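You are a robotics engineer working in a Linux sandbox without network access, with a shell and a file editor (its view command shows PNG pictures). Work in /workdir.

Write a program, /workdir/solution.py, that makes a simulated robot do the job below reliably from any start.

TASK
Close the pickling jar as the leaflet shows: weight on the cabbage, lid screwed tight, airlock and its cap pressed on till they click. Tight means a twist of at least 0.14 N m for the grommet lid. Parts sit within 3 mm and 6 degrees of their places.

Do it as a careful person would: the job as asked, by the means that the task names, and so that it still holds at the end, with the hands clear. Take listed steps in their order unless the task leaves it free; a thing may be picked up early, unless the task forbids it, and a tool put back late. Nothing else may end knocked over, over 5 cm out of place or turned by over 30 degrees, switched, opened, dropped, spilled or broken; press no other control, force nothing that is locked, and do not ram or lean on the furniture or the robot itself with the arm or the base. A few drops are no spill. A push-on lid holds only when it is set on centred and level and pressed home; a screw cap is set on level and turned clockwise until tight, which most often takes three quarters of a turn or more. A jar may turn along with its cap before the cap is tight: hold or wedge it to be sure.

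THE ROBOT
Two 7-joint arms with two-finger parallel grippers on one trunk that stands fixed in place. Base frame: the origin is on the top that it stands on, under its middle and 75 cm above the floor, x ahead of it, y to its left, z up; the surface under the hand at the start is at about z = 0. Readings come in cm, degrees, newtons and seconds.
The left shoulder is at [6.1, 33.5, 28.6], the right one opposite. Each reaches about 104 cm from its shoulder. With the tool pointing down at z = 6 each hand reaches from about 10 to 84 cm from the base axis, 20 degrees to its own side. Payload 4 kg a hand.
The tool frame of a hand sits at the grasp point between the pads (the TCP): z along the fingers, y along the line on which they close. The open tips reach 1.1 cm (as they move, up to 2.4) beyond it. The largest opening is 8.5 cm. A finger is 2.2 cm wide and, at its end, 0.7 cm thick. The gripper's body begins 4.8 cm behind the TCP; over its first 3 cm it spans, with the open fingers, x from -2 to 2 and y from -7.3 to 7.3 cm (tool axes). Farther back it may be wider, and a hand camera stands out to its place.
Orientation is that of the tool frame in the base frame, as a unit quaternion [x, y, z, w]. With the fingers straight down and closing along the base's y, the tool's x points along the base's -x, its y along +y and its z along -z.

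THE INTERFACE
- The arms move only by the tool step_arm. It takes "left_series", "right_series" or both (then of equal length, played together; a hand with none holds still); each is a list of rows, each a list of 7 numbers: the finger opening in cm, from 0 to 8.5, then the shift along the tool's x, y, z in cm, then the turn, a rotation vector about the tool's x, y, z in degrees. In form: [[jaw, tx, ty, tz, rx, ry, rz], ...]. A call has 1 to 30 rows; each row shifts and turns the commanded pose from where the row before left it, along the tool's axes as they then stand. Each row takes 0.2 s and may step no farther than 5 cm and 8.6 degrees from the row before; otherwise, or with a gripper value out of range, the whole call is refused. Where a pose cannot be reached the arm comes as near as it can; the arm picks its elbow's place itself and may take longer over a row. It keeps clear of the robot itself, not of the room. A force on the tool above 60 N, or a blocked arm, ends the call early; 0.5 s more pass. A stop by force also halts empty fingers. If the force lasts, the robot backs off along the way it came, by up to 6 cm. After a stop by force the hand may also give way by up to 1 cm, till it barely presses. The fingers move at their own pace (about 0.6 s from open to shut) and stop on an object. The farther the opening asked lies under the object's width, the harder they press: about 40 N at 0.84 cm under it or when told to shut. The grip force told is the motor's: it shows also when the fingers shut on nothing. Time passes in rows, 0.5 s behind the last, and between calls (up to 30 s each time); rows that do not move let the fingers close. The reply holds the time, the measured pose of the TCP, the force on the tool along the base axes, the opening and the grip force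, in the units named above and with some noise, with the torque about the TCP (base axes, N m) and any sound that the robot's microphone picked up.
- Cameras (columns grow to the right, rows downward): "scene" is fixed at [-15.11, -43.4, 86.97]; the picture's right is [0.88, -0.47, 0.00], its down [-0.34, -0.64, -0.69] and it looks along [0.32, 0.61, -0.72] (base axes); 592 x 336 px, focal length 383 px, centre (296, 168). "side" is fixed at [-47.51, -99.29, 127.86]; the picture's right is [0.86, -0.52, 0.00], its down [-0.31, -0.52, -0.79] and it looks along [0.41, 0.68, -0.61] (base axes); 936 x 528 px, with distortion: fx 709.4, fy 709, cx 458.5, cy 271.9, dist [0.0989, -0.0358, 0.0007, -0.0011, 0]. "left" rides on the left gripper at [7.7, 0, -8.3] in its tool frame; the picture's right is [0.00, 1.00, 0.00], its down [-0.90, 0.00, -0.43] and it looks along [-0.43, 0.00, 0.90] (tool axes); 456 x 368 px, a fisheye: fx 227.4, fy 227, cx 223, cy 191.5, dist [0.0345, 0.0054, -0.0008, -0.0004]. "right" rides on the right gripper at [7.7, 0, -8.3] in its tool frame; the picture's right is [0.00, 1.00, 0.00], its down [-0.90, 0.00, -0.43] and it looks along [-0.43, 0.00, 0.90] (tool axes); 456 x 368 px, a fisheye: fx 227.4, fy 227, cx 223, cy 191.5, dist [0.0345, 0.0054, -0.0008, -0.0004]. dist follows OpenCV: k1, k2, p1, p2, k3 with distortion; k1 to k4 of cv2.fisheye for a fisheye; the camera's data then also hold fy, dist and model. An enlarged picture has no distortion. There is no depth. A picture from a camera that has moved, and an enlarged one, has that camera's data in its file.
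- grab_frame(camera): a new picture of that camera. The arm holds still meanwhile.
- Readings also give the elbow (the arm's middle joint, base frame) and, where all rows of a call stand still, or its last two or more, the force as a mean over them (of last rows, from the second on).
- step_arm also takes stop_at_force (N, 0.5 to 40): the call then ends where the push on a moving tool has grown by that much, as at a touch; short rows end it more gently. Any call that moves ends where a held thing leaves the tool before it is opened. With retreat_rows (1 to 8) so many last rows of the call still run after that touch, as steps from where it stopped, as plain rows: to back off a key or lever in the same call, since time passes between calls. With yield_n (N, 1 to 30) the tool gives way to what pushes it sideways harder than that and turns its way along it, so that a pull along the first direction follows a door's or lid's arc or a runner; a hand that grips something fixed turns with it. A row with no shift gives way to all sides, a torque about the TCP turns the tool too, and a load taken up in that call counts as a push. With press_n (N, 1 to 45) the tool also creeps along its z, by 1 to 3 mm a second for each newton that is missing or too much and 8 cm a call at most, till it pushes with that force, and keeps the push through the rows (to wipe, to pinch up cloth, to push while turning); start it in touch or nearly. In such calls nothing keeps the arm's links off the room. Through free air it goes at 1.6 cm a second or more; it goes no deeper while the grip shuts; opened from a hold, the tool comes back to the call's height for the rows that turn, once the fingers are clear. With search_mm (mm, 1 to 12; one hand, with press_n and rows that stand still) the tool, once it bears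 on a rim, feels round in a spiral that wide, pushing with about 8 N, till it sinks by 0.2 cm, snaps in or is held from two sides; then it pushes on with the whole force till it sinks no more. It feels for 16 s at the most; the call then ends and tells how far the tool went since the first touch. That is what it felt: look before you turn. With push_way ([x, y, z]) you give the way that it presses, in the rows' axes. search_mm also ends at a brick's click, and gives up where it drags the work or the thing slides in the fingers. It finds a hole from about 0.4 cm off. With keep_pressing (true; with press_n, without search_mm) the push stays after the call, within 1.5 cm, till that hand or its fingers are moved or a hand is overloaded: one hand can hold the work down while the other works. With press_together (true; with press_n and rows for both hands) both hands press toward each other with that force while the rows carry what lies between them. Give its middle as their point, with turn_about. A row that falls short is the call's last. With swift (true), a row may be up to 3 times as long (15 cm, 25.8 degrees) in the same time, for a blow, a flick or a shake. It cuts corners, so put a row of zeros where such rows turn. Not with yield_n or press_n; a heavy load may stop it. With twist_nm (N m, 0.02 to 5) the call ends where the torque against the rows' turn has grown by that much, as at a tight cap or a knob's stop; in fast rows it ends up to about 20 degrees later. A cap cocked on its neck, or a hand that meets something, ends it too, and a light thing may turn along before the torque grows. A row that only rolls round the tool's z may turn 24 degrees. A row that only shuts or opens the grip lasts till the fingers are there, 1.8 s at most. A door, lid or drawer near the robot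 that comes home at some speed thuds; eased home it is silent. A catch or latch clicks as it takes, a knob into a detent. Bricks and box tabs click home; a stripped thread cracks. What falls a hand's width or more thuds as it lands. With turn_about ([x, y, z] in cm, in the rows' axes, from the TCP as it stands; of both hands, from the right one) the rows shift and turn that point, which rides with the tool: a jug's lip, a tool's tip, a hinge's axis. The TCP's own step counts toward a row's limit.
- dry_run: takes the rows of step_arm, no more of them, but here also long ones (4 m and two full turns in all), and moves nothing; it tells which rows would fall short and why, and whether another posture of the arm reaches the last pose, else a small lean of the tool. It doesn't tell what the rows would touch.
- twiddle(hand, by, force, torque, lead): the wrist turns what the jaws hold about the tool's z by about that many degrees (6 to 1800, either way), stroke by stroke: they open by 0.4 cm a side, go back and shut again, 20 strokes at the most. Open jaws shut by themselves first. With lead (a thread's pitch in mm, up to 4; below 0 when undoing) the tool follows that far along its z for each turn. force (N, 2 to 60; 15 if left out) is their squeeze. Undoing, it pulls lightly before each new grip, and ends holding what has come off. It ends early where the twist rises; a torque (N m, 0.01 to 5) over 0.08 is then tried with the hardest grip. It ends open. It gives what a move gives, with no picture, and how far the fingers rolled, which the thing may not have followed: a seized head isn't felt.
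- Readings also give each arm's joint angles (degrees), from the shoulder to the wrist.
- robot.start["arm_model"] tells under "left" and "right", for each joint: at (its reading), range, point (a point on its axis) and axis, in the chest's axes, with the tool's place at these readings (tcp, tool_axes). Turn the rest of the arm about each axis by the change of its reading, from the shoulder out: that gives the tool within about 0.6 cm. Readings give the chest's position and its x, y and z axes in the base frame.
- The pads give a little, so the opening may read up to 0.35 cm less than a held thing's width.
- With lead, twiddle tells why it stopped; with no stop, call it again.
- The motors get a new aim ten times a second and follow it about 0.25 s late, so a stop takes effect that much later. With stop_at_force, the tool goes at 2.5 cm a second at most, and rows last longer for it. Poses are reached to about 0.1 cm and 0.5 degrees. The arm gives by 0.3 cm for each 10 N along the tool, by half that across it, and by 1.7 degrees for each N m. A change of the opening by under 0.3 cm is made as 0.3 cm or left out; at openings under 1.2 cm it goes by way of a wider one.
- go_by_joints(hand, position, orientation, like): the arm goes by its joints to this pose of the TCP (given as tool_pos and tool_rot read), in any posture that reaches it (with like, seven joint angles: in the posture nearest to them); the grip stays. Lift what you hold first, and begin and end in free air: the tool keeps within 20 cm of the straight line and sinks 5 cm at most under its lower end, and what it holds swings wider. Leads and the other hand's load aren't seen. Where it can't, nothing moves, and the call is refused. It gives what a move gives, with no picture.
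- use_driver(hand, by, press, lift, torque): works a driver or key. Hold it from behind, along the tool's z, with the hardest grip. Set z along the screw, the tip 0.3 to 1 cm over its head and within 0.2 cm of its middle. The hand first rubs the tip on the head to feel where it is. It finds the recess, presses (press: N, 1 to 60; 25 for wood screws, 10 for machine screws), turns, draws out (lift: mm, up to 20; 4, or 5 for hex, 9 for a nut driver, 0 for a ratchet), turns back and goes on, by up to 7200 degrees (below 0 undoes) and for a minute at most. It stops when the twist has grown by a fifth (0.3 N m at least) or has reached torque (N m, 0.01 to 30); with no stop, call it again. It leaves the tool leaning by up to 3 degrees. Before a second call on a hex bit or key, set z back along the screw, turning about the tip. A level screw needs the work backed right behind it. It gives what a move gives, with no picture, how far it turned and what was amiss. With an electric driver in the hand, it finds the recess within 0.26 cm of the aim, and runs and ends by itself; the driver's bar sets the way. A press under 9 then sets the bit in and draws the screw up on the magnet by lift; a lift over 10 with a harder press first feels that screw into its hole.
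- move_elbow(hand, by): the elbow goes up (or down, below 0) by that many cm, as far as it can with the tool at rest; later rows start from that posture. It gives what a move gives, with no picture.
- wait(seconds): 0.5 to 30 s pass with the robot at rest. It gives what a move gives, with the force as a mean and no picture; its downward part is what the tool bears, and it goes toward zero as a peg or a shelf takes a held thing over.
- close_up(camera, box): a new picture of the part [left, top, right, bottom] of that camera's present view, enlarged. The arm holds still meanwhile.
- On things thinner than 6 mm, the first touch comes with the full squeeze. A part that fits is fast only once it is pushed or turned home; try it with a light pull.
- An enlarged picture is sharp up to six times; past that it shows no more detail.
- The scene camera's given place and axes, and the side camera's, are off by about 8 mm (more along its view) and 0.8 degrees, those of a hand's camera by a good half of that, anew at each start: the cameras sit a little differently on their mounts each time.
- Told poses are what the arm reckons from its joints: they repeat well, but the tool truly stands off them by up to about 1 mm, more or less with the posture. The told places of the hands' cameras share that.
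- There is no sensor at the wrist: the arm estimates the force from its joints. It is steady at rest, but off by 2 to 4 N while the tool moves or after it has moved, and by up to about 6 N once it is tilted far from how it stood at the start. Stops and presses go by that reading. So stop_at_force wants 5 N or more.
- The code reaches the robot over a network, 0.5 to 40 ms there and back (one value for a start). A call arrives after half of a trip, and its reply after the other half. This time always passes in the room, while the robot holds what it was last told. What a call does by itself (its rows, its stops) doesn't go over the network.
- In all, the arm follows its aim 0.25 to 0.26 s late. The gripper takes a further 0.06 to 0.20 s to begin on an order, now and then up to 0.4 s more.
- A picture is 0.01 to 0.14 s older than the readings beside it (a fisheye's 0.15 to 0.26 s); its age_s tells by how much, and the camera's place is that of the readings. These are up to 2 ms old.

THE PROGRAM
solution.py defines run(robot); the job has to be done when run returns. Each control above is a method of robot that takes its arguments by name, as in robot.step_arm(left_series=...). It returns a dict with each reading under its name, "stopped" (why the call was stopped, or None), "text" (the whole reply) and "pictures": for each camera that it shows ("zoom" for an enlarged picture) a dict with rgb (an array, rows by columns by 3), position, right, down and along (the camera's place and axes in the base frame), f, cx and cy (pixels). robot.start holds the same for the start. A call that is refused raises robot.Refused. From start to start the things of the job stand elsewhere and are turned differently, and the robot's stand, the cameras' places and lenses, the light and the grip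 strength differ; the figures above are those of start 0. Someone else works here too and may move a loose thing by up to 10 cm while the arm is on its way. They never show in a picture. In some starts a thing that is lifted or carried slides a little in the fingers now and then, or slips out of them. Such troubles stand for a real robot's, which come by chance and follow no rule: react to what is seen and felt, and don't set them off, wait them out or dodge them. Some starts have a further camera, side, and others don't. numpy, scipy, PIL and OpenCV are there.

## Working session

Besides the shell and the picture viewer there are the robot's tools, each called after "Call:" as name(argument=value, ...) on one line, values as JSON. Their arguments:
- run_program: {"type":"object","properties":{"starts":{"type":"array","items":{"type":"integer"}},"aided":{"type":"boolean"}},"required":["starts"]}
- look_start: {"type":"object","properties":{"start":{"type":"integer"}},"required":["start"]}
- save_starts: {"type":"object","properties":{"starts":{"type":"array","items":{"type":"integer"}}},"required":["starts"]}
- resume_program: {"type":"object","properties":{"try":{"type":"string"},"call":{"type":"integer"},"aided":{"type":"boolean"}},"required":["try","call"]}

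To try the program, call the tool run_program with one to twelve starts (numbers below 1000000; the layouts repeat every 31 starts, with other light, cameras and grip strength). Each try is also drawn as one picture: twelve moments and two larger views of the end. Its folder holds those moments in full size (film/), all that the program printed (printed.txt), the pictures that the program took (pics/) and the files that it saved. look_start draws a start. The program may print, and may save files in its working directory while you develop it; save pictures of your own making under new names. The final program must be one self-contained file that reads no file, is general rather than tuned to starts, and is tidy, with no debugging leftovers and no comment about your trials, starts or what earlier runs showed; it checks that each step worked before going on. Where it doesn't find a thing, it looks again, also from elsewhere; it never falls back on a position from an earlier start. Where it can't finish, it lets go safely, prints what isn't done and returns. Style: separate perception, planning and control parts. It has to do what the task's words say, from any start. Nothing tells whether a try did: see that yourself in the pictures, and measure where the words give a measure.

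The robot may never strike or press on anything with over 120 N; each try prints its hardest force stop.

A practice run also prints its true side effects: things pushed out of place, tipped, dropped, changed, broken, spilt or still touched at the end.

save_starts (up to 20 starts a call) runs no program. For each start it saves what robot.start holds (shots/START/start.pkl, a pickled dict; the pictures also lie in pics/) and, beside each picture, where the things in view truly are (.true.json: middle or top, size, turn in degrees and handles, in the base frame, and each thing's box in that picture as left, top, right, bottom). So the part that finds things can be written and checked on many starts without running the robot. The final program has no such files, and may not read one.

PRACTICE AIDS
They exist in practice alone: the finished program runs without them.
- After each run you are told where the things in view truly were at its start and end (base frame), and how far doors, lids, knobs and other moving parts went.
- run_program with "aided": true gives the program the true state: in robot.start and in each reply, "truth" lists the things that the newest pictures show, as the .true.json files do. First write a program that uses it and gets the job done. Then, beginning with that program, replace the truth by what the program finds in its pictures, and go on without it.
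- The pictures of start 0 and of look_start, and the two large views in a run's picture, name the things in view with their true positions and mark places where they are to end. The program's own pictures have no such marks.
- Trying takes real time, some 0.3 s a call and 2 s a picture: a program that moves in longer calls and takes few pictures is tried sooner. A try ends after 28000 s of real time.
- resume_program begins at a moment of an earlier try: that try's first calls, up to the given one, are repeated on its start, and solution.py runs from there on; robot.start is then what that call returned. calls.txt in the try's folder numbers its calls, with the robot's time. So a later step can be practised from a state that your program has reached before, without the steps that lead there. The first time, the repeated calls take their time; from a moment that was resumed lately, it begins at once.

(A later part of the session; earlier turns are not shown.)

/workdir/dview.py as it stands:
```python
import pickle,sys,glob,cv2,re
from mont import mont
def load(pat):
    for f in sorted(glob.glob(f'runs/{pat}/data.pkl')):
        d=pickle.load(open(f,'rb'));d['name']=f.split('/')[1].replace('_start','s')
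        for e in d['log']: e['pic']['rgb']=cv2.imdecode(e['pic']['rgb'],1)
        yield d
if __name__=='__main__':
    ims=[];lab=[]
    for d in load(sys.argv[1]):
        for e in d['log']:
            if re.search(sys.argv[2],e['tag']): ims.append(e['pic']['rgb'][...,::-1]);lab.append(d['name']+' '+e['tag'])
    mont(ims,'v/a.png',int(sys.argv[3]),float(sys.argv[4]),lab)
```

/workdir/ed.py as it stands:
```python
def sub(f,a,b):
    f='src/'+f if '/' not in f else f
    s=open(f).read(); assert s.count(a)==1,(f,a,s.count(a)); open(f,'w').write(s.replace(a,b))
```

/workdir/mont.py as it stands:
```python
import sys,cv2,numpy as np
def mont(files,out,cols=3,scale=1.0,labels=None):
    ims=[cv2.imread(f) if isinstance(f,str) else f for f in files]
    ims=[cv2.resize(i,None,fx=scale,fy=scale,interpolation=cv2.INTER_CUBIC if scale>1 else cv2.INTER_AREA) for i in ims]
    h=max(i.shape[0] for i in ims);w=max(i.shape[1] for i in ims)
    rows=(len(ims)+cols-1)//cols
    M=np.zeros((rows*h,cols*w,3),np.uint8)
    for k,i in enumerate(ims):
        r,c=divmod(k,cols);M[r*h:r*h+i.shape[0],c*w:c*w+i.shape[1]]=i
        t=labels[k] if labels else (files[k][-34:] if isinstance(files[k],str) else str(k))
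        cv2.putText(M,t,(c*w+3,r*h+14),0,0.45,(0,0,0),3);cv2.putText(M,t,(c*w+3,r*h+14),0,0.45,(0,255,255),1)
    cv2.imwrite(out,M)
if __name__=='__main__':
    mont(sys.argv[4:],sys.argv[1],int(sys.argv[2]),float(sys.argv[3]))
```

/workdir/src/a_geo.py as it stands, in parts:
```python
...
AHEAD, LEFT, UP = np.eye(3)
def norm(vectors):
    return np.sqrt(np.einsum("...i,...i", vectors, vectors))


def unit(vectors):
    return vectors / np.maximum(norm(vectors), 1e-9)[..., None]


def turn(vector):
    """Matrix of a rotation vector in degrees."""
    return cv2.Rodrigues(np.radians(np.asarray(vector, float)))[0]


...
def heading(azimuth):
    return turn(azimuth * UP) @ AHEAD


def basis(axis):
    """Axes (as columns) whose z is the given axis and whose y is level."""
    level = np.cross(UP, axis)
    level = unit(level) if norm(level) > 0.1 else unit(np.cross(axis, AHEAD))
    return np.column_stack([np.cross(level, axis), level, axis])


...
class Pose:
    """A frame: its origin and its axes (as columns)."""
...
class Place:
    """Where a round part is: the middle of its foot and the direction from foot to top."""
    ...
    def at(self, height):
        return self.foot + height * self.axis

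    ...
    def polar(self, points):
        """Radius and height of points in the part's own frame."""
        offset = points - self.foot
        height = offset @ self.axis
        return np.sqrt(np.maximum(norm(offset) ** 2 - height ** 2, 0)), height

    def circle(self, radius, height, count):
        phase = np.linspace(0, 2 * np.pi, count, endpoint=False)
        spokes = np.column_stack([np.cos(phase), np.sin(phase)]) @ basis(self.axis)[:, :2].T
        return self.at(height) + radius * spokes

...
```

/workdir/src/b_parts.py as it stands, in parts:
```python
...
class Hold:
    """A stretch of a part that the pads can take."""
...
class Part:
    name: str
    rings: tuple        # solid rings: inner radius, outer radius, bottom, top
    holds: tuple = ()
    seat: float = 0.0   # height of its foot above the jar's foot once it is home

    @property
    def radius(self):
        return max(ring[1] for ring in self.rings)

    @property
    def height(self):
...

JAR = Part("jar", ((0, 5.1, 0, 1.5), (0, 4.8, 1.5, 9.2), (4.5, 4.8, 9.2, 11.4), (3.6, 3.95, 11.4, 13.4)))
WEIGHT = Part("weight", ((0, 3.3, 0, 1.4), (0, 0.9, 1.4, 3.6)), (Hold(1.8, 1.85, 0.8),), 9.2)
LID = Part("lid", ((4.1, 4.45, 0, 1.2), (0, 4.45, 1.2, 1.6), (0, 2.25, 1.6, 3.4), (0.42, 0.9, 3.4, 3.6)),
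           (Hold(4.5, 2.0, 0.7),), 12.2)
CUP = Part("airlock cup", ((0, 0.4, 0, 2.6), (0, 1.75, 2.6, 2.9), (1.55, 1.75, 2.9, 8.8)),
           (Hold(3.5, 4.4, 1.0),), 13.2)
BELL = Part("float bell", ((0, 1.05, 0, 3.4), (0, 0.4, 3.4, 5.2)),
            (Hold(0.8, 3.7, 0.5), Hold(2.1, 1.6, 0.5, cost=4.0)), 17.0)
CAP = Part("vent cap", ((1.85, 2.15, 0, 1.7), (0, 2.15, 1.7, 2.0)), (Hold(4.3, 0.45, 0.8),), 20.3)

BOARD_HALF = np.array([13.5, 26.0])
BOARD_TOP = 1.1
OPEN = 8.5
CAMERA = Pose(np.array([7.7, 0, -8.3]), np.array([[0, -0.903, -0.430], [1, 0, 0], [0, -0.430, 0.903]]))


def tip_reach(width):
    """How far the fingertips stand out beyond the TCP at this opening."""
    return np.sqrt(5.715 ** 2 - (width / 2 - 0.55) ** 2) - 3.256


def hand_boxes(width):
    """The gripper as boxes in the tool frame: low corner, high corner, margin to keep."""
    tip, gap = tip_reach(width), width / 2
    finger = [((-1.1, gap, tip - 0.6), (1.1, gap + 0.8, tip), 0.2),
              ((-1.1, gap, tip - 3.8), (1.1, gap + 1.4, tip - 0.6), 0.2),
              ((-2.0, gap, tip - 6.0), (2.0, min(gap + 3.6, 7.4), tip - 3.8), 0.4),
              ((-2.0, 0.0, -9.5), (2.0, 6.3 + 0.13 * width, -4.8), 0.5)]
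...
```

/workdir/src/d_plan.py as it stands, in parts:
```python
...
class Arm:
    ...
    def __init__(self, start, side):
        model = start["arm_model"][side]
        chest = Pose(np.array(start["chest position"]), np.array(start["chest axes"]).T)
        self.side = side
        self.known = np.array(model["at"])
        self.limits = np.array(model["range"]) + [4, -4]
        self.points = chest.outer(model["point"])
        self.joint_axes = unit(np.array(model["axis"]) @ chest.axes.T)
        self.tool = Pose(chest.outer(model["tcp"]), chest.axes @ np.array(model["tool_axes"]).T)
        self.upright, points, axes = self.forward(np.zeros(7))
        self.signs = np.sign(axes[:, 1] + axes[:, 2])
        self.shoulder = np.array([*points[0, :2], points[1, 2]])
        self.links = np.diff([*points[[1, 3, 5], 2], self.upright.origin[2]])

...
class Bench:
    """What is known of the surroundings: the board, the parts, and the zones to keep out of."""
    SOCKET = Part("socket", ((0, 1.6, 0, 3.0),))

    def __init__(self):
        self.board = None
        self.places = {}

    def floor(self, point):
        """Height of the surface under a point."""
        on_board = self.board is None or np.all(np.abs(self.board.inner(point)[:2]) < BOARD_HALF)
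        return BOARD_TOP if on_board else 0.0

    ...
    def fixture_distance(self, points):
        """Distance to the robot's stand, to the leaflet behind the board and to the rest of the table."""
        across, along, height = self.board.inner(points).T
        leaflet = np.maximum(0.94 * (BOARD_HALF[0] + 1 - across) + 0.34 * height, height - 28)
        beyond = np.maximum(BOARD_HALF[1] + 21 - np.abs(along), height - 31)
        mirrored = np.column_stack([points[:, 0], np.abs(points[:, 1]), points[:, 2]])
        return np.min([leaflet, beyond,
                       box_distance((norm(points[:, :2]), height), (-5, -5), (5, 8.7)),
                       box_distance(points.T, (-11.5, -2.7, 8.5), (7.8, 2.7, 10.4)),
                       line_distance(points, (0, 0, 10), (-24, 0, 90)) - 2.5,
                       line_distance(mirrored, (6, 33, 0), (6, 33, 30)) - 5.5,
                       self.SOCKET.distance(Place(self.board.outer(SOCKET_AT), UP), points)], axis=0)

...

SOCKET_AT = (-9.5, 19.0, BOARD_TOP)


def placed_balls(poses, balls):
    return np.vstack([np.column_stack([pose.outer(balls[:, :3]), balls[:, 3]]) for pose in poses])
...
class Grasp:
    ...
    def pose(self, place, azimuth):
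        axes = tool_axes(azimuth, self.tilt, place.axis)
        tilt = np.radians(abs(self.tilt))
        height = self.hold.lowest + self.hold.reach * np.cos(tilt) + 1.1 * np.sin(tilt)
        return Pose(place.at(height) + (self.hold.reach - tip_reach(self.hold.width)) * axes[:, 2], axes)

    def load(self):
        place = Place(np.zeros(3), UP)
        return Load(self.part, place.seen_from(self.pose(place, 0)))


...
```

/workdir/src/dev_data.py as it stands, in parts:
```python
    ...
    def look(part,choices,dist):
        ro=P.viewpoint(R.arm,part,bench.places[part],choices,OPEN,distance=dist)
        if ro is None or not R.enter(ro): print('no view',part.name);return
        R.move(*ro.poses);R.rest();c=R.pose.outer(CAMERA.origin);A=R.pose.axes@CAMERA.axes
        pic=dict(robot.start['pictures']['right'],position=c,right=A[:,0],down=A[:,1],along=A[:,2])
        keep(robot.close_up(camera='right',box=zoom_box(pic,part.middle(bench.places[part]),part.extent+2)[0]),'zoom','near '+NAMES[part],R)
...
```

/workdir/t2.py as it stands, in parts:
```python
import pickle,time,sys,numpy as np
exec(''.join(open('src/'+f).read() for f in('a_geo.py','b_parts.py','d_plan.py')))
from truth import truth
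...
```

View /workdir/v/a.png

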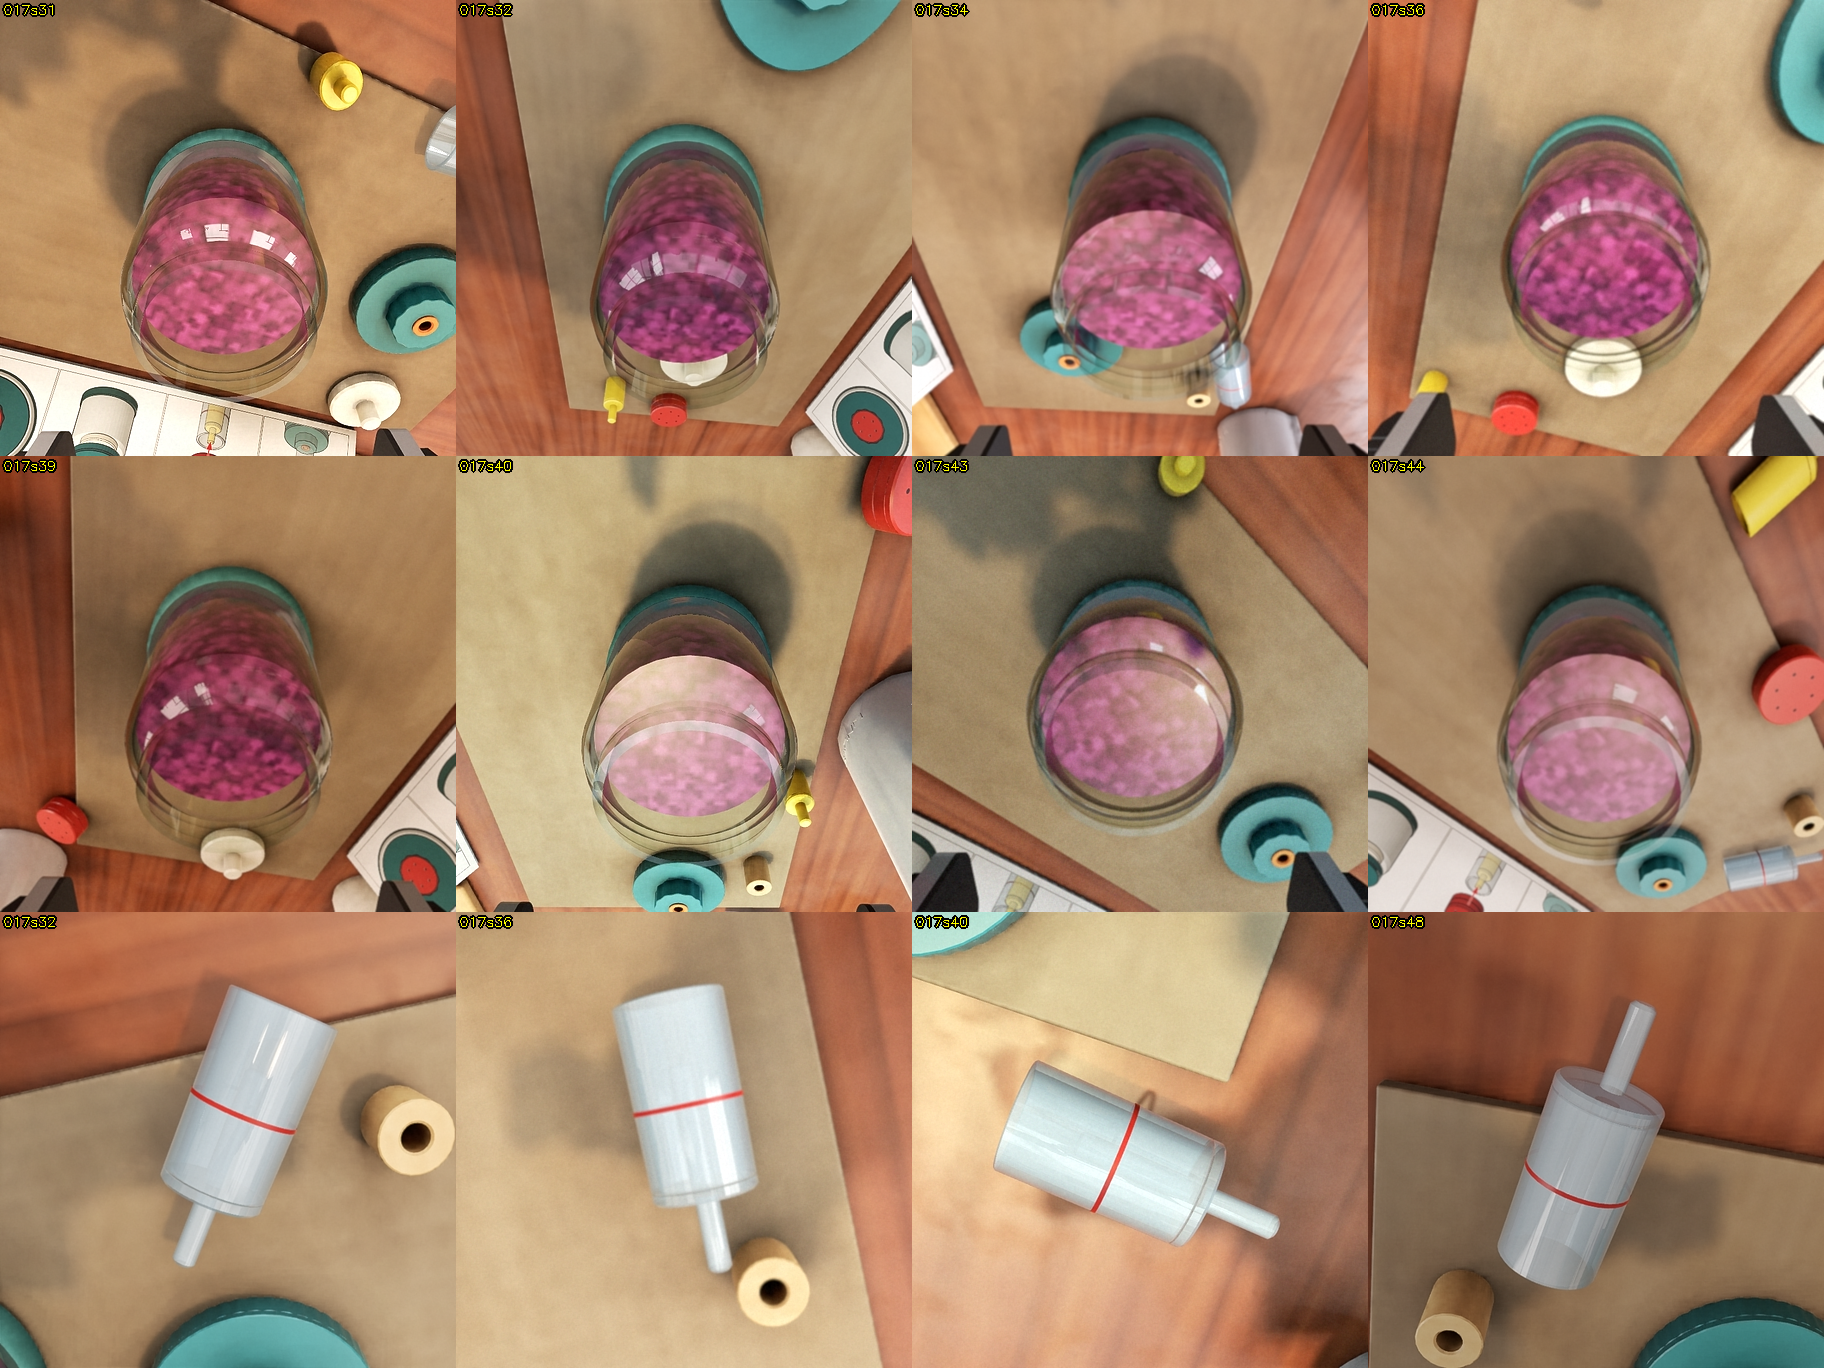

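```bash
cd /workdir && python3 - <<'E'
from ed import sub
sub('b_parts.py','''    rings: tuple        # solid rings: inner radius, outer radius, bottom, top
''','''    rings: tuple        # its body: inner radius, outer radius, bottom, top
    looks: tuple = ()   # what a camera sees of it: radius, bottom, top, tint
''')
s=open('src/b_parts.py').read()
a=s.index('JAR = Part');b=s.index('BOARD_HALF')
s=s[:a]+'''JAR = Part("jar",
           rings=((0, 5.1, 0, 1.5), (0, 4.85, 1.5, 9.2), (4.5, 4.85, 9.2, 11.4), (3.6, 3.95, 11.4, 13.4)),
           looks=((4.55, 1.3, 9.2, "purple"), (5.1, 0, 1.3, "teal")))
WEIGHT = Part("weight",
              rings=((0, 3.3, 0, 1.4), (0, 0.9, 1.4, 3.6)),
              looks=((3.3, 0.05, 1.3, "pale"), (0.9, 1.3, 3.5, "pale")),
              holds=(Hold(1.8, 1.85, 0.8),), seat=9.2)
LID = Part("lid",
           rings=((4.1, 4.45, 0, 1.2), (0, 4.45, 1.2, 1.6), (0, 2.25, 1.6, 3.4), (0.42, 0.9, 3.4, 3.6)),
           looks=((4.45, 0, 1.55, "teal"), (2.15, 1.55, 3.4, "teal"), (0.9, 3.4, 3.6, "orange")),
           holds=(Hold(4.5, 2.0, 0.7),), seat=12.2)
CUP = Part("airlock cup",
           rings=((0, 0.4, 0, 2.6), (0, 1.75, 2.6, 2.9), (1.55, 1.75, 2.9, 8.8)),
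           looks=((1.75, 2.6, 8.8, "pale"), (0.4, 0, 2.6, "pale")),
           holds=(Hold(3.5, 4.4, 1.0),), seat=13.2)
BELL = Part("float bell",
            rings=((0, 1.05, 0, 3.4), (0, 0.4, 3.4, 5.2)),
            looks=((1.05, 0, 3.4, "yellow"), (0.4, 3.4, 5.2, "yellow")),
            holds=(Hold(0.8, 3.7, 0.5), Hold(2.1, 1.6, 0.5, cost=4.0)), seat=17.0)
CAP = Part("vent cap",
           rings=((1.85, 2.15, 0, 1.7), (0, 2.15, 1.7, 2.0)),
           looks=((2.15, 0, 2.0, "red"),),
           holds=(Hold(4.3, 0.45, 0.8),), seat=20.3)
SOCKET = Part("socket", rings=((0, 1.4, 0, 3.0),))
PARTS = (JAR, LID, WEIGHT, CUP, BELL, CAP)

'''+s[b:]
s=s.replace('OPEN = 8.5','SOCKET_AT = (-10.0, 19.5, BOARD_TOP)\nOPEN = 8.5')
open('src/b_parts.py','w').write(s)
sub('d_plan.py','''    SOCKET = Part("socket", ((0, 1.6, 0, 3.0),))
''','')
sub('d_plan.py','self.SOCKET','SOCKET')
sub('d_plan.py','''SOCKET_AT = (-9.5, 19.0, BOARD_TOP)


''','')
E
cat > src/c_see.py <<'E'

# ======================================================================================
# Perception
# ======================================================================================

CONTRAST = 0.1      # the step in tint that counts as a clear edge


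class View:
    """One picture, with the camera that took it."""

    def __init__(self, picture, mount):
        axes = np.array([picture["right"], picture["down"], picture["along"]], float).T
        self.told = Pose(np.array(picture["position"], float), Rotation.from_matrix(axes).as_matrix())
        self.mount = mount
        self.focal = np.array([picture["f"], picture.get("fy", picture["f"])])
        self.centre = np.array([picture["cx"], picture["cy"]]) - 0.5
        self.lens = [*picture["dist"][::-1], 1.0] if picture.get("model") == "fisheye" else None
        self.rgb = np.asarray(picture["rgb"], np.float32)
        self.size = np.array(self.rgb.shape[1::-1])
        self.maps = {}

    @property
    def camera(self):
        return self.mount.correct(self.told)

    def project(self, points):
        local = self.camera.inner(points)
        if self.lens is None:
            return local[..., :2] / np.maximum(local[..., 2:], 1e-3) * self.focal + self.centre
        off_axis = np.arctan2(norm(local[..., :2]), local[..., 2])
        bent = off_axis * np.polyval(self.lens, off_axis ** 2)
        return unit(local[..., :2]) * bent[..., None] * self.focal + self.centre

    def shows(self, points):
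        pixels = self.project(points)
        inside = np.all((pixels > 3) & (pixels < self.size - 4), axis=-1)
        return inside if self.lens is None else inside & (norm(pixels - self.centre) < 235)

    def pixels_per_cm(self, point):
        depth = norm(point - self.camera.origin) if self.lens else self.camera.inner(point)[2]
        return self.focal[0] / max(depth, 1.0)

    def tint(self, name, blur):
        """A map that is high where the picture has a tint."""
        blur = round(max(blur, 0.8), 1)
        if (name, blur) not in self.maps:
            red, green, blue = cv2.split(cv2.GaussianBlur(self.rgb, (0, 0), blur) + 6)
            top = np.maximum(red, np.maximum(green, blue))
            warm, sunny, light = (red - green) / top, (green - blue) / top, np.log(top / 260)
            self.maps[name, blur] = {
                "pale": lambda: 0.3 * light - np.hypot(warm, sunny),
                "teal": lambda: -0.6 * warm,
                "yellow": lambda: 0.7 * sunny - 0.2 * np.abs(warm),
                "red": lambda: 0.6 * warm - 1.3 * np.abs(sunny),
                "purple": lambda: 0.4 * warm - sunny,
                "orange": lambda: 0.4 * (warm + sunny),
                "tan": lambda: -np.clip(warm, 0, 0.45) - np.clip(0.1 - sunny, 0, 0.1),
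                "shade": lambda: 0.5 * np.log(green / 260)}[name]()
        return self.maps[name, blur]

    def read(self, name, blur, pixels):
        flat = pixels.reshape(len(pixels), -1, 2).astype(np.float32)
        values = cv2.remap(self.tint(name, blur), flat, None, cv2.INTER_LINEAR, borderMode=cv2.BORDER_REPLICATE)
        return values.reshape(pixels.shape[:-1])


class Mount:
    """How a hand's camera truly sits, against the place that is told for it."""

    def __init__(self):
        self.error = np.zeros(6)
        self.known = False

    def correct(self, told, error=None):
        error = self.error if error is None else error
        return Pose(told.outer(error[:3]), told.axes @ turn(error[3:]))

    def calibrate(self, sightings, height):
        """From (told camera pose, one point in the camera's frame) pairs; returns the worst miss."""
        def misses(guess):
            point = np.array([*guess[6:], height])
            miss = np.array([self.correct(told, guess[:6]).inner(point) - seen for told, seen in sightings])
            rays = unit(np.array([seen for _, seen in sightings]))
            return miss - 0.6 * rays * np.sum(miss * rays, axis=1, keepdims=True)

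        def residuals(guess):
            return np.concatenate([misses(guess).ravel() / 0.05, guess[:6] / np.repeat([0.4, 0.4], 3)])

        told, seen = sightings[0]
        guess = least_squares(residuals, [*self.error, *self.correct(told).outer(seen)[:2]], loss="soft_l1").x
        self.error = guess[:6]
        return norm(misses(guess)).max()


def entry_depth(place, cylinders, eye, rays, shrink=0.0):
    """How far unit rays from the eye run before they enter one of a part's cylinders."""
    frame = Pose(place.foot, basis(place.axis))
    start, way = frame.inner(eye), rays @ frame.axes + 1e-9
    flat, mixed = norm(way[:, :2]) ** 2, way[:, :2] @ start[:2]
    depth = np.full(len(rays), np.inf)
    for radius, bottom, top, *_ in cylinders:
        root = mixed ** 2 - flat * (start[:2] @ start[:2] - (radius - shrink) ** 2)
        half = np.sqrt(np.maximum(root, 0))
        ends = (np.array([[bottom + shrink], [top - shrink]]) - start[2]) / way[:, 2]
        enter = np.maximum((-mixed - half) / flat, ends.min(axis=0))
        leave = np.minimum((-mixed + half) / flat, ends.max(axis=0))
        depth = np.minimum(depth, np.where((root > 0) & (enter < leave), enter, np.inf))
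    return depth


@dataclass(frozen=True, eq=False)
class Edges:
    """Points on the edges of a part as a camera sees them. Normals point out of the tint."""
    points: np.ndarray
    normals: np.ndarray
    tints: np.ndarray


def visible_edges(part, place, eye, covered):
    """The outlines of a part's tints, and its inner edges (tint "shade")."""
    points, normals, tints = [], [], []
    for radius, bottom, top, tint in part.looks:
        count = int(16 + 16 * radius)
        rims = np.vstack([place.circle(radius, bottom, count), place.circle(radius, top, count)])
        tangents = np.cross(place.axis, rims - place.foot)
        spots, ways = [rims], [tangents]
        distance, level = place.polar(eye)
        if distance > radius:
            toward = (eye - place.at(level)) / distance
            heights = np.arange(bottom + 0.15, top, 0.25)[:, None]
            for side in (-1, 1):
                spoke = toward * radius / distance + side * np.cross(place.axis, toward) * np.sqrt(1 - (radius / distance) ** 2)
                spots.append(place.at(heights) + radius * spoke)
                ways.append(np.tile(place.axis, (len(heights), 1)))
        spots, ways = np.vstack(spots), unit(np.vstack(ways))
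        rays = unit(spots - eye)
        across = np.cross(rays, ways)
        shown = (norm(across) > 0.3) & (entry_depth(place, part.looks, eye, rays, 0.01) > norm(spots - eye) - 0.1)
        across = unit(across)
        alike = [look for look in part.looks if look[3] == tint]
        plus, minus = (np.isfinite(entry_depth(place, alike, eye, unit(spots + sign * 0.12 * across - eye)))
                       for sign in (1, -1))
        inner = plus & minus & (place.polar(spots)[1] > bottom + 0.01) & (part is not JAR)
        shown &= (plus != minus) | inner
        points.append(spots[shown])
        normals.append(np.where(plus[:, None], -across, across)[shown])
        tints.append(np.where(inner, "shade", tint)[shown])
    points, normals, tints = np.vstack(points), np.vstack(normals), np.concatenate(tints)
    free = ~covered(points)
    return Edges(points[free], normals[free], tints[free])


@dataclass(frozen=True, eq=False)
class Guess:
    """A place to begin a fit from, and how far the part may be off it along the given axes."""
    place: Place
    axes: np.ndarray
    shift: tuple
    swing: tuple


@dataclass(frozen=True, eq=False)
class Fit:
    place: Place
    quality: float      # the share of the outline that the picture bears out
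    score: float        # the same, with inner edges and the sharpness of the match counted in


class Fitter:
    """Fits the outline of a part to one picture."""

    def __init__(self, view, part, covered):
        self.view, self.part = view, part
        self.covered = lambda points: covered(points) | ~view.shows(points)
        self.eye = view.camera.origin

    def steps(self, edges, offsets, span, shifts=np.zeros((1, 2))):
        """Drop in tint across each edge point, at offsets along its normal or for shifts in pixels."""
        view, spots = self.view, edges.points[:, None] + offsets[:, None] * edges.normals[:, None]
        blur = 0.4 * span * view.pixels_per_cm(edges.points.mean(axis=0))
        inner, outer = (view.project(spots + sign * span * edges.normals[:, None]) + shifts for sign in (-1, 1))
        drops = np.zeros(inner.shape[:2])
        for tint in set(edges.tints):
            rows = edges.tints == tint
            drops[rows] = view.read(tint, blur, inner[rows]) - view.read(tint, blur, outer[rows])
        return np.where(edges.tints[:, None] == "shade", np.abs(drops), drops) / CONTRAST

    def slide(self, guess, reach):
        """The guess moved along its first two axes to where its outline fits best, with a score."""
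        edges = visible_edges(self.part, guess.place, self.eye, self.covered)
        rows = edges.tints != "shade"
        if rows.sum() < 12:
            return -1.0, guess
        edges = Edges(edges.points[rows], edges.normals[rows], edges.tints[rows])
        ticks = np.arange(-reach, reach + 0.01, 0.25)
        moves = np.array(list(itertools.product(ticks, ticks))) @ guess.axes[:, :2].T
        middle = self.part.middle(guess.place)
        shifts = self.view.project(middle + moves) - self.view.project(middle)
        scores = np.tanh(self.steps(edges, np.zeros(1), 0.25, shifts) / 1.5).mean(axis=0)
        best = np.argmax(scores - 0.03 * norm(moves) / max(reach, 1))
        return scores[best], replace(guess, place=Place(guess.place.foot + moves[best], guess.place.axis))

    def refine(self, guess):
        """Draw the outline onto the nearest edges, held back by what the guess allows."""
        part, place = self.part, guess.place
        grain = max(0.06, 1.6 / self.view.pixels_per_cm(part.middle(place)))
        stiffness = np.zeros((6, 6))
        stiffness[:3, :3] = guess.axes.T / np.array(guess.shift)[:, None]
        stiffness[3:, 3:] = guess.axes.T / np.radians(guess.swing)[:, None]
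        for window in (0.6, 0.5, 0.35, 0.25, 0.2, 0.15, 0.15):
            edges = visible_edges(part, place, self.eye, self.covered)
            outline = edges.tints != "shade"
            if outline.sum() < 12:
                return Fit(place, 0.0, 0.0)
            offsets = np.linspace(-window, window, 25)
            drops = self.steps(edges, offsets, max(grain, window / 4))
            liked = np.maximum(drops, 0) * np.exp(-0.5 * (offsets / (0.7 * window)) ** 2)
            peak = np.abs(offsets - offsets[liked.argmax(axis=1)][:, None]) <= 1.5 * grain
            height = np.where(peak, drops, 0).max(axis=1)
            crest = np.maximum(np.where(peak, drops, 0) - 0.6 * height[:, None], 0) + 1e-9
            found = crest @ offsets / crest.sum(axis=1)
            strength = np.clip(height, 0, 1)
            middle = part.middle(place)
            slopes = np.hstack([edges.normals, np.cross(edges.points - middle, edges.normals)])
            strayed = np.concatenate([middle - part.middle(guess.place), np.cross(guess.place.axis, place.axis)])
            change = np.zeros(6)
            for spread in (window, window / 2, window / 4):
                weights = strength * np.where(outline, 1, 0.3) / (1 + ((found - slopes @ change) / spread) ** 2)
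                weights = np.sqrt(weights) / 0.08
                change = np.linalg.lstsq(np.vstack([slopes * weights[:, None], stiffness]),
                                         np.concatenate([found * weights, -stiffness @ strayed]), rcond=None)[0]
            axis = turn(np.degrees(change[3:])) @ place.axis
            place = Place(middle + change[:3] - axis * part.height / 2, axis)
        miss = np.abs(found - slopes @ change)
        clear = np.clip(2 * height, 0, 1)
        sharp = clear * np.exp(-0.5 * (miss / 0.05) ** 2)
        return Fit(place, (clear * (miss < 0.11))[outline].mean(),
                   np.average(sharp, weights=np.where(outline, 1, 0.5)))

    def best(self, guesses, reach):
        slid = sorted((self.slide(guess, reach) for guess in guesses), key=lambda entry: -entry[0])
        return max((self.refine(guess) for _, guess in slid[:4]), key=lambda fit: fit.score)


def resting_guesses(bench, part, spot, slack):
    """The ways in which a part can rest with its middle over a spot; slack is the doubt in height."""
    def guess(axis, height, swing, doubt=slack):
        middle = np.array([*spot[:2], height])
        return Guess(Place(middle - axis * part.height / 2, axis), np.eye(3), (3, 3, doubt), swing)

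    local = bench.board.inner(spot)[:2]
    outside = np.abs(local) - BOARD_HALF
    floors = [floor for floor, possible in ((BOARD_TOP, outside.max() < 1.5), (0.0, outside.max() > -0.5)) if possible]
    guesses = [guess(UP, floor + part.height / 2, (0.5, 0.5, 1)) for floor in floors]
    if part in (CUP, BELL):
        guesses += [guess(heading(azimuth), floor + part.radius, (3, 3, 30))
                    for floor in floors for azimuth in range(0, 360, 15)]
    side = np.argmax(outside)
    if part is not JAR and -1 < outside[side] < part.extent:
        outward = bench.board.axes[:, side] * np.sign(local[side])
        if part in (CUP, BELL):
            guesses += [guess(unit(turn(azimuth * UP) @ outward - 0.25 * UP) * sign, 0.6 + part.radius, (8, 8, 30), 0.5)
                        for sign in (1, -1) for azimuth in range(-60, 61, 20)]
        else:
            tilt = np.arcsin(BOARD_TOP / (part.radius + 0.6))
            axis = np.cos(tilt) * UP + np.sin(tilt) * outward
            guesses.append(guess(axis, part.radius * np.sin(tilt) + axis[2] * part.height / 2, (4, 4, 1), 0.3))
    return guesses


def bench_map(view, tint, height, step):
    """A tint as seen from above on a level plane, with the grid points and which of them are in view."""
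    xs, ys = np.arange(0, 62, step), np.arange(-90, 70, step)
    grid = np.stack(np.broadcast_arrays(xs[:, None], ys, height), axis=-1)
    pixels = view.project(grid)
    return view.read(tint, 0.8, pixels), grid, view.shows(grid) & (pixels[..., 1] < 225)


def find_board(view):
    """The best match of the board's rectangle in a picture from above: score and pose."""
    step = 0.25
    tan, grid, shown = bench_map(view, "tan", BOARD_TOP, step)
    slopes = [np.clip(cv2.Sobel(cv2.GaussianBlur(tan, (0, 0), 1.2), -1, *order) / 0.25, -1, 1) * shown
              for order in ((0, 1), (1, 0))]
    share = np.linspace(-0.95, 0.95, 30)
    rim = [(np.roll([sign, along], side) * BOARD_HALF, side, sign)
           for side in (0, 1) for sign in (-1, 1) for along in share]
    margin = 120
    padded = np.pad(slopes, ((0, 0), (margin, margin), (margin, margin)))
    best = (-1.0, None)
    for yaw in np.arange(-12, 12.1, 0.5):
        axes, total = turn(yaw * UP), np.zeros(tan.shape, np.float32)
        for point, side, sign in rim:
            row, column = margin + np.round(axes[:2, :2] @ point / step).astype(int)
            total -= sign * padded[side, row:row + tan.shape[0], column:column + tan.shape[1]]
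        cell = np.unravel_index(total.argmax(), total.shape)
        if total[cell] / len(rim) > best[0]:
            best = (total[cell] / len(rim), Pose(grid[cell] * [1, 1, 0], axes))
    return best


def find_blobs(view, bench, part, count):
    """Spots on the bench where a patch of a part's tint and size stands out."""
    radius, bottom, top, tint = part.looks[0]
    step = 0.4
    height = BOARD_TOP + (top - 2 if part is JAR else min(radius, top / 2 + 0.3))
    values, grid, shown = bench_map(view, tint, height, step)

    def disc(size):
        return cv2.getStructuringElement(cv2.MORPH_ELLIPSE, (2 * int(size / step) + 1,) * 2)

    values = cv2.GaussianBlur(values, (0, 0), 0.7)
    patches = cv2.morphologyEx(values, cv2.MORPH_OPEN, disc(0.62 * radius))
    patches = cv2.GaussianBlur(patches - cv2.morphologyEx(patches, cv2.MORPH_OPEN, disc(radius + 1.6)), (0, 0), 0.5 * radius / step)
    points = grid.reshape(-1, 3)
    patches[~shown | (bench.fixture_distance(points * [1, 1, 0] + 2 * UP) < 0).reshape(shown.shape)] = 0
    peaks = np.flatnonzero((patches == cv2.dilate(patches, disc(2.5))) & (patches > 0.03))
    return points[peaks[np.argsort(-patches.ravel()[peaks])][:count]]

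E
cat > lib.py <<'E'
import os
os.environ['OMP_NUM_THREADS']=os.environ['OPENBLAS_NUM_THREADS']='1'
exec(compile(''.join(open('/workdir/src/'+f).read() for f in('a_geo.py','b_parts.py','c_see.py','d_plan.py')),'all','exec'))
from dview import load
from mont import mont
import time,sys,pickle
np.set_printoptions(precision=2,suppress=True,linewidth=170)
NAMES={JAR:'pickling jar',WEIGHT:'pickle weight',LID:'grommet lid',CUP:'airlock cup',BELL:'float bell',CAP:'vent cap'}
BYNAME={n:p for p,n in NAMES.items()}
nothing=lambda p:np.zeros(len(p),bool)
def draw(view,part,place,covered=nothing,size=456):
    e=visible_edges(part,place,view.camera.origin,covered);im=view.rgb[...,::-1].astype(np.uint8).copy()
    for p,t in zip(view.project(e.points),e.tints): cv2.circle(im,(int(p[0]*16),int(p[1]*16)),18,(255,0,0) if t=='shade' else (0,255,0),-1,cv2.LINE_AA,4)
    return im
E
cat > t3.py <<'E'
from lib import *
CAL={}
for d in load('01[67]*'):
    T=d['truth'];m=Mount();S=[];c=np.array(T['grommet lid']['centre']);q=[]
    for e in d['log']:
        if e['tag']=='near grommet lid':
            v=View(e['pic'],m);f=Fitter(v,LID,nothing).best([Guess(Place(c-1.8*UP,UP),np.eye(3),(3,3,3),(.7,.7,1))],1.5)
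            S.append((v.told,v.camera.inner(LID.middle(f.place))));q.append(f.quality)
    w=m.calibrate(S,2.9);CAL[d['name']]=m.error
    E=np.array([m.correct(t).outer(s)-c for t,s in S])
    t0=time.time();B=[find_board(View(e['pic'],m)) for e in d['log'] if e['tag']=='survey'];sc,b=max(B,key=lambda x:x[0]);t1=time.time()-t0
    bench=Bench();bench.board=b;ranks=[]
    for p in PARTS:
        c=np.array(T[NAMES[p]]['centre']);e=min([e for e in d['log'] if e['tag']=='survey'],key=lambda e:abs(e['pic']['position'][1]-c[1]))
        P=find_blobs(View(e['pic'],m),bench,p,6);dd=norm((P-c)[:,:2]) if len(P) else np.array([99]);ranks.append('%d/%.1f'%(dd.argmin(),dd.min()))
    print(d['name'],'q%.2f'%min(q),m.error,'worst %.2f'%w,E.mean(0),'board',np.array([x[0] for x in B]),b.origin[:2]-T['pickling board']['centre'][:2],'%.1f'%np.degrees(np.arcsin(b.axes[1,0])),'%.1fs'%t1,*ranks)
pickle.dump(CAL,open('cal.pkl','wb'))
E
python3 t3.py
```

```text
016s11 q0.99 [ 0.14 -0.55  0.67  0.09  0.12 -0.31] worst 0.08 [-0.05  0.06  0.06] board [0.95 0.89 0.74] [ 0.   -0.25] 0.0 1.6s 0/0.3 1/17.4 2/0.3 2/2.4 0/0.3 0/0.4
016s4 q1.00 [ 0.2   0.08 -0.15  0.4   0.06  0.08] worst 0.10 [-0.   -0.02  0.06] board [0.93 0.87 0.65] [ 0.   -0.25] 0.0 1.7s 0/0.6 4/16.9 0/0.0 2/1.7 0/0.1 0/0.5
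017s31 q0.99 [ 0.09 -0.27  0.26  0.31  0.35  0.12] worst 0.09 [ 0.03 -0.02  0.04] board [0.63 0.92 0.91] [-0.25 -0.25] 0.0 2.1s 0/0.4 1/20.6 1/0.4 1/0.4 0/0.1 0/0.4
017s32 q0.99 [-0.15  0.13  0.2  -0.04  0.21  0.12] worst 0.07 [-0.02 -0.05  0.03] board [0.91 0.9  0.8 ] [-0.1  -0.25] 1.0 2.0s 0/0.5 2/17.1 1/0.1 2/2.8 0/0.2 0/0.2
017s34 q0.99 [-0.36 -0.1   0.19  0.33 -0.35  0.05] worst 0.09 [-0.02 -0.01  0.03] board [0.64 0.95 0.93] [-0.25  0.  ] 0.5 1.6s 0/0.4 1/16.3 2/0.2 1/0.2 0/0.1 0/0.5
017s36 q1.00 [-0.39  0.54  0.34  0.16  0.19 -0.3 ] worst 0.12 [0.15 0.01 0.03] board [0.91 0.9  0.82] [ 0.3 -0.2] 0.0 1.5s 0/0.6 3/16.9 0/0.2 1/0.4 0/0.0 0/0.1
017s39 q1.00 [ 0.15  0.03  0.66  0.08 -0.2  -0.4 ] worst 0.07 [ 0.02 -0.04  0.03] board [0.75 0.89 0.95] [-0.25  0.  ] -0.5 1.6s 0/1.0 1/17.6 1/0.3 1/2.2 0/0.3 3/0.8
017s40 q0.99 [-0.12 -0.6   1.    0.32 -0.15 -0.22] worst 0.08 [0.05 0.02 0.05] board [0.89 0.9  0.65] [ 0.   -0.25] 0.0 1.5s 0/0.6 1/22.8 0/0.4 3/0.9 0/0.3 0/0.1
017s43 q0.97 [0.28 0.25 0.75 0.04 0.07 0.05] worst 0.10 [ 0.05 -0.05  0.04] board [0.71 0.9  0.84] [-0.25 -0.25] 0.0 1.5s 0/1.4 5/14.9 0/0.3 0/1.7 0/0.2 0/0.5
017s44 q1.00 [-0.11 -0.14  1.01  0.06 -0.06  0.02] worst 0.09 [ 0.04 -0.06  0.03] board [0.69 0.91 0.92] [0. 0.] 0.0 1.6s 0/1.0 3/17.6 2/0.1 3/0.5 0/1.1 0/0.3
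017s45 q0.99 [-0.18  0.42 -0.97  0.28 -0.22  0.12] worst 0.06 [-0.05  0.05  0.01] board [0.61 0.91 0.91] [-0.25  0.  ] 0.5 1.5s 0/0.4 1/8.3 3/0.2 1/0.5 0/0.8 0/0.4
017s46 q1.00 [ 0.45 -0.02  0.93  0.59 -0.14 -0.07] worst 0.11 [-0.   -0.11  0.11] board [0.65 0.95 0.97] [0. 0.] 0.0 1.5s 0/0.3 1/14.2 0/0.3 4/0.6 0/1.3 0/0.1
017s47 q0.99 [-0.7  -0.43  0.22  0.02 -0.12  0.29] worst 0.10 [ 0.04 -0.08  0.03] board [0.92 1.   1.  ] [-0.1  -0.15] 1.0 1.5s 0/0.1 5/7.3 0/0.1 0/1.2 0/1.0 0/0.2
017s48 q1.00 [ 0.39  0.09  0.77  0.04 -0.15  0.46] worst 0.26 [ 0.04 -0.17  0.05] board [0.95 0.94 0.63] [ 0.   -0.75] 0.5 1.6s 0/0.6 4/8.8 0/0.3 0/0.9 0/0.4 0/0.6
```

```bash
cd /workdir && python3 - <<'E'
from ed import sub
sub('c_see.py','''    values = cv2.GaussianBlur(values, (0, 0), 0.7)
''','''    values = cv2.morphologyEx(cv2.GaussianBlur(values, (0, 0), 0.7), cv2.MORPH_CLOSE, disc(0.4 * radius))
''')
E
cat > t1.py <<'E'
from lib import *
out=[]
for d in load('01[67]*'):
    T=d['truth'];m=Mount();S=[];c=np.array(T['grommet lid']['centre'])
    for e in d['log']:
        if e['tag']=='near grommet lid':
            v=View(e['pic'],m);f=Fitter(v,LID,nothing).best([Guess(Place(c-1.8*UP,UP),np.eye(3),(3,3,3),(.7,.7,1))],1.5)
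            S.append((v.told,v.camera.inner(LID.middle(f.place))))
    def res(g):
        P=np.array([*g[6:8],2.9]);miss=np.array([m.correct(t,g[:6]).inner(P)-s*g[8] for t,s in S])
        return np.r_[miss.ravel()/.05,g[:6]/1.]
    g=least_squares(res,[0,0,0,0,0,0,*c[:2],1]).x;out.append(g);print(d['name'],g[:6],g[6:8]-c[:2],'%.4f'%g[8],np.abs(res(g)[:-6]*.05).max().round(2),np.array([norm(s) for _,s in S]).round())
print(np.mean(out,0)[[0,1,2,3,4,5,8]].round(4).tolist())
E
python3 t1.py
```

```text
016s11 [ 0.12 -0.39  0.39  0.23  0.25 -0.54] [-0.05  0.03] 1.0152 0.03 [20. 34. 20. 30. 20.]
016s4 [ 0.21  0.2  -0.56  0.39 -0.    0.22] [-0.02 -0.05] 1.0179 0.05 [21. 35. 21. 31. 27.]
017s31 [ 0.07 -0.17  0.04  0.35  0.4   0.12] [0.02 0.  ] 1.0114 0.05 [20. 34. 20. 30. 21.]
017s32 [-0.18  0.13  0.06 -0.14  0.27  0.14] [-0.02 -0.04] 1.0065 0.05 [21. 34. 21. 30. 21.]
017s34 [-0.32 -0.05 -0.1   0.25 -0.5   0.22] [-0.02  0.02] 1.0128 0.05 [21. 34. 21. 30. 20.]
017s36 [-0.45  0.6   0.14  0.17  0.45 -0.58] [0.14 0.02] 1.0096 0.07 [20. 34. 20. 31. 21.]
017s39 [ 0.16  0.07  0.39 -0.02 -0.18 -0.56] [ 0.02 -0.02] 1.0120 0.03 [20. 34. 20. 30. 20.]
017s40 [-0.14 -0.59  0.74  0.23 -0.09 -0.18] [0.01 0.03] 1.0117 0.04 [20. 33. 20. 30. 25.]
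017s43 [0.29 0.38 0.46 0.1  0.06 0.04] [ 0.04 -0.02] 1.0145 0.06 [20. 34. 20. 30. 20.]
017s44 [-0.11 -0.14  0.81 -0.07 -0.05  0.02] [ 0.03 -0.04] 1.0093 0.07 [20. 34. 20. 30. 20.]
017s45 [-0.13  0.45 -1.2   0.18 -0.41  0.33] [-0.05  0.07] 1.0091 0.05 [21. 35. 22. 31. 21.]
017s46 [ 0.57  0.07  0.66  0.57 -0.37 -0.09] [-0.   -0.01] 1.0169 0.04 [20. 34. 20. 30. 20.]
017s47 [-0.67 -0.44  0.04 -0.08 -0.3   0.61] [ 0.04 -0.07] 1.0083 0.07 [20. 34. 20. 30. 20.]
017s48 [ 0.46  0.08  0.58 -0.16 -0.67  1.26] [ 0.05 -0.14] 1.0097 0.21 [20. 34. 20. 30. 26.]
[-0.0081, 0.014, 0.1739, 0.1439, -0.0809, 0.0736, 1.0118]
```

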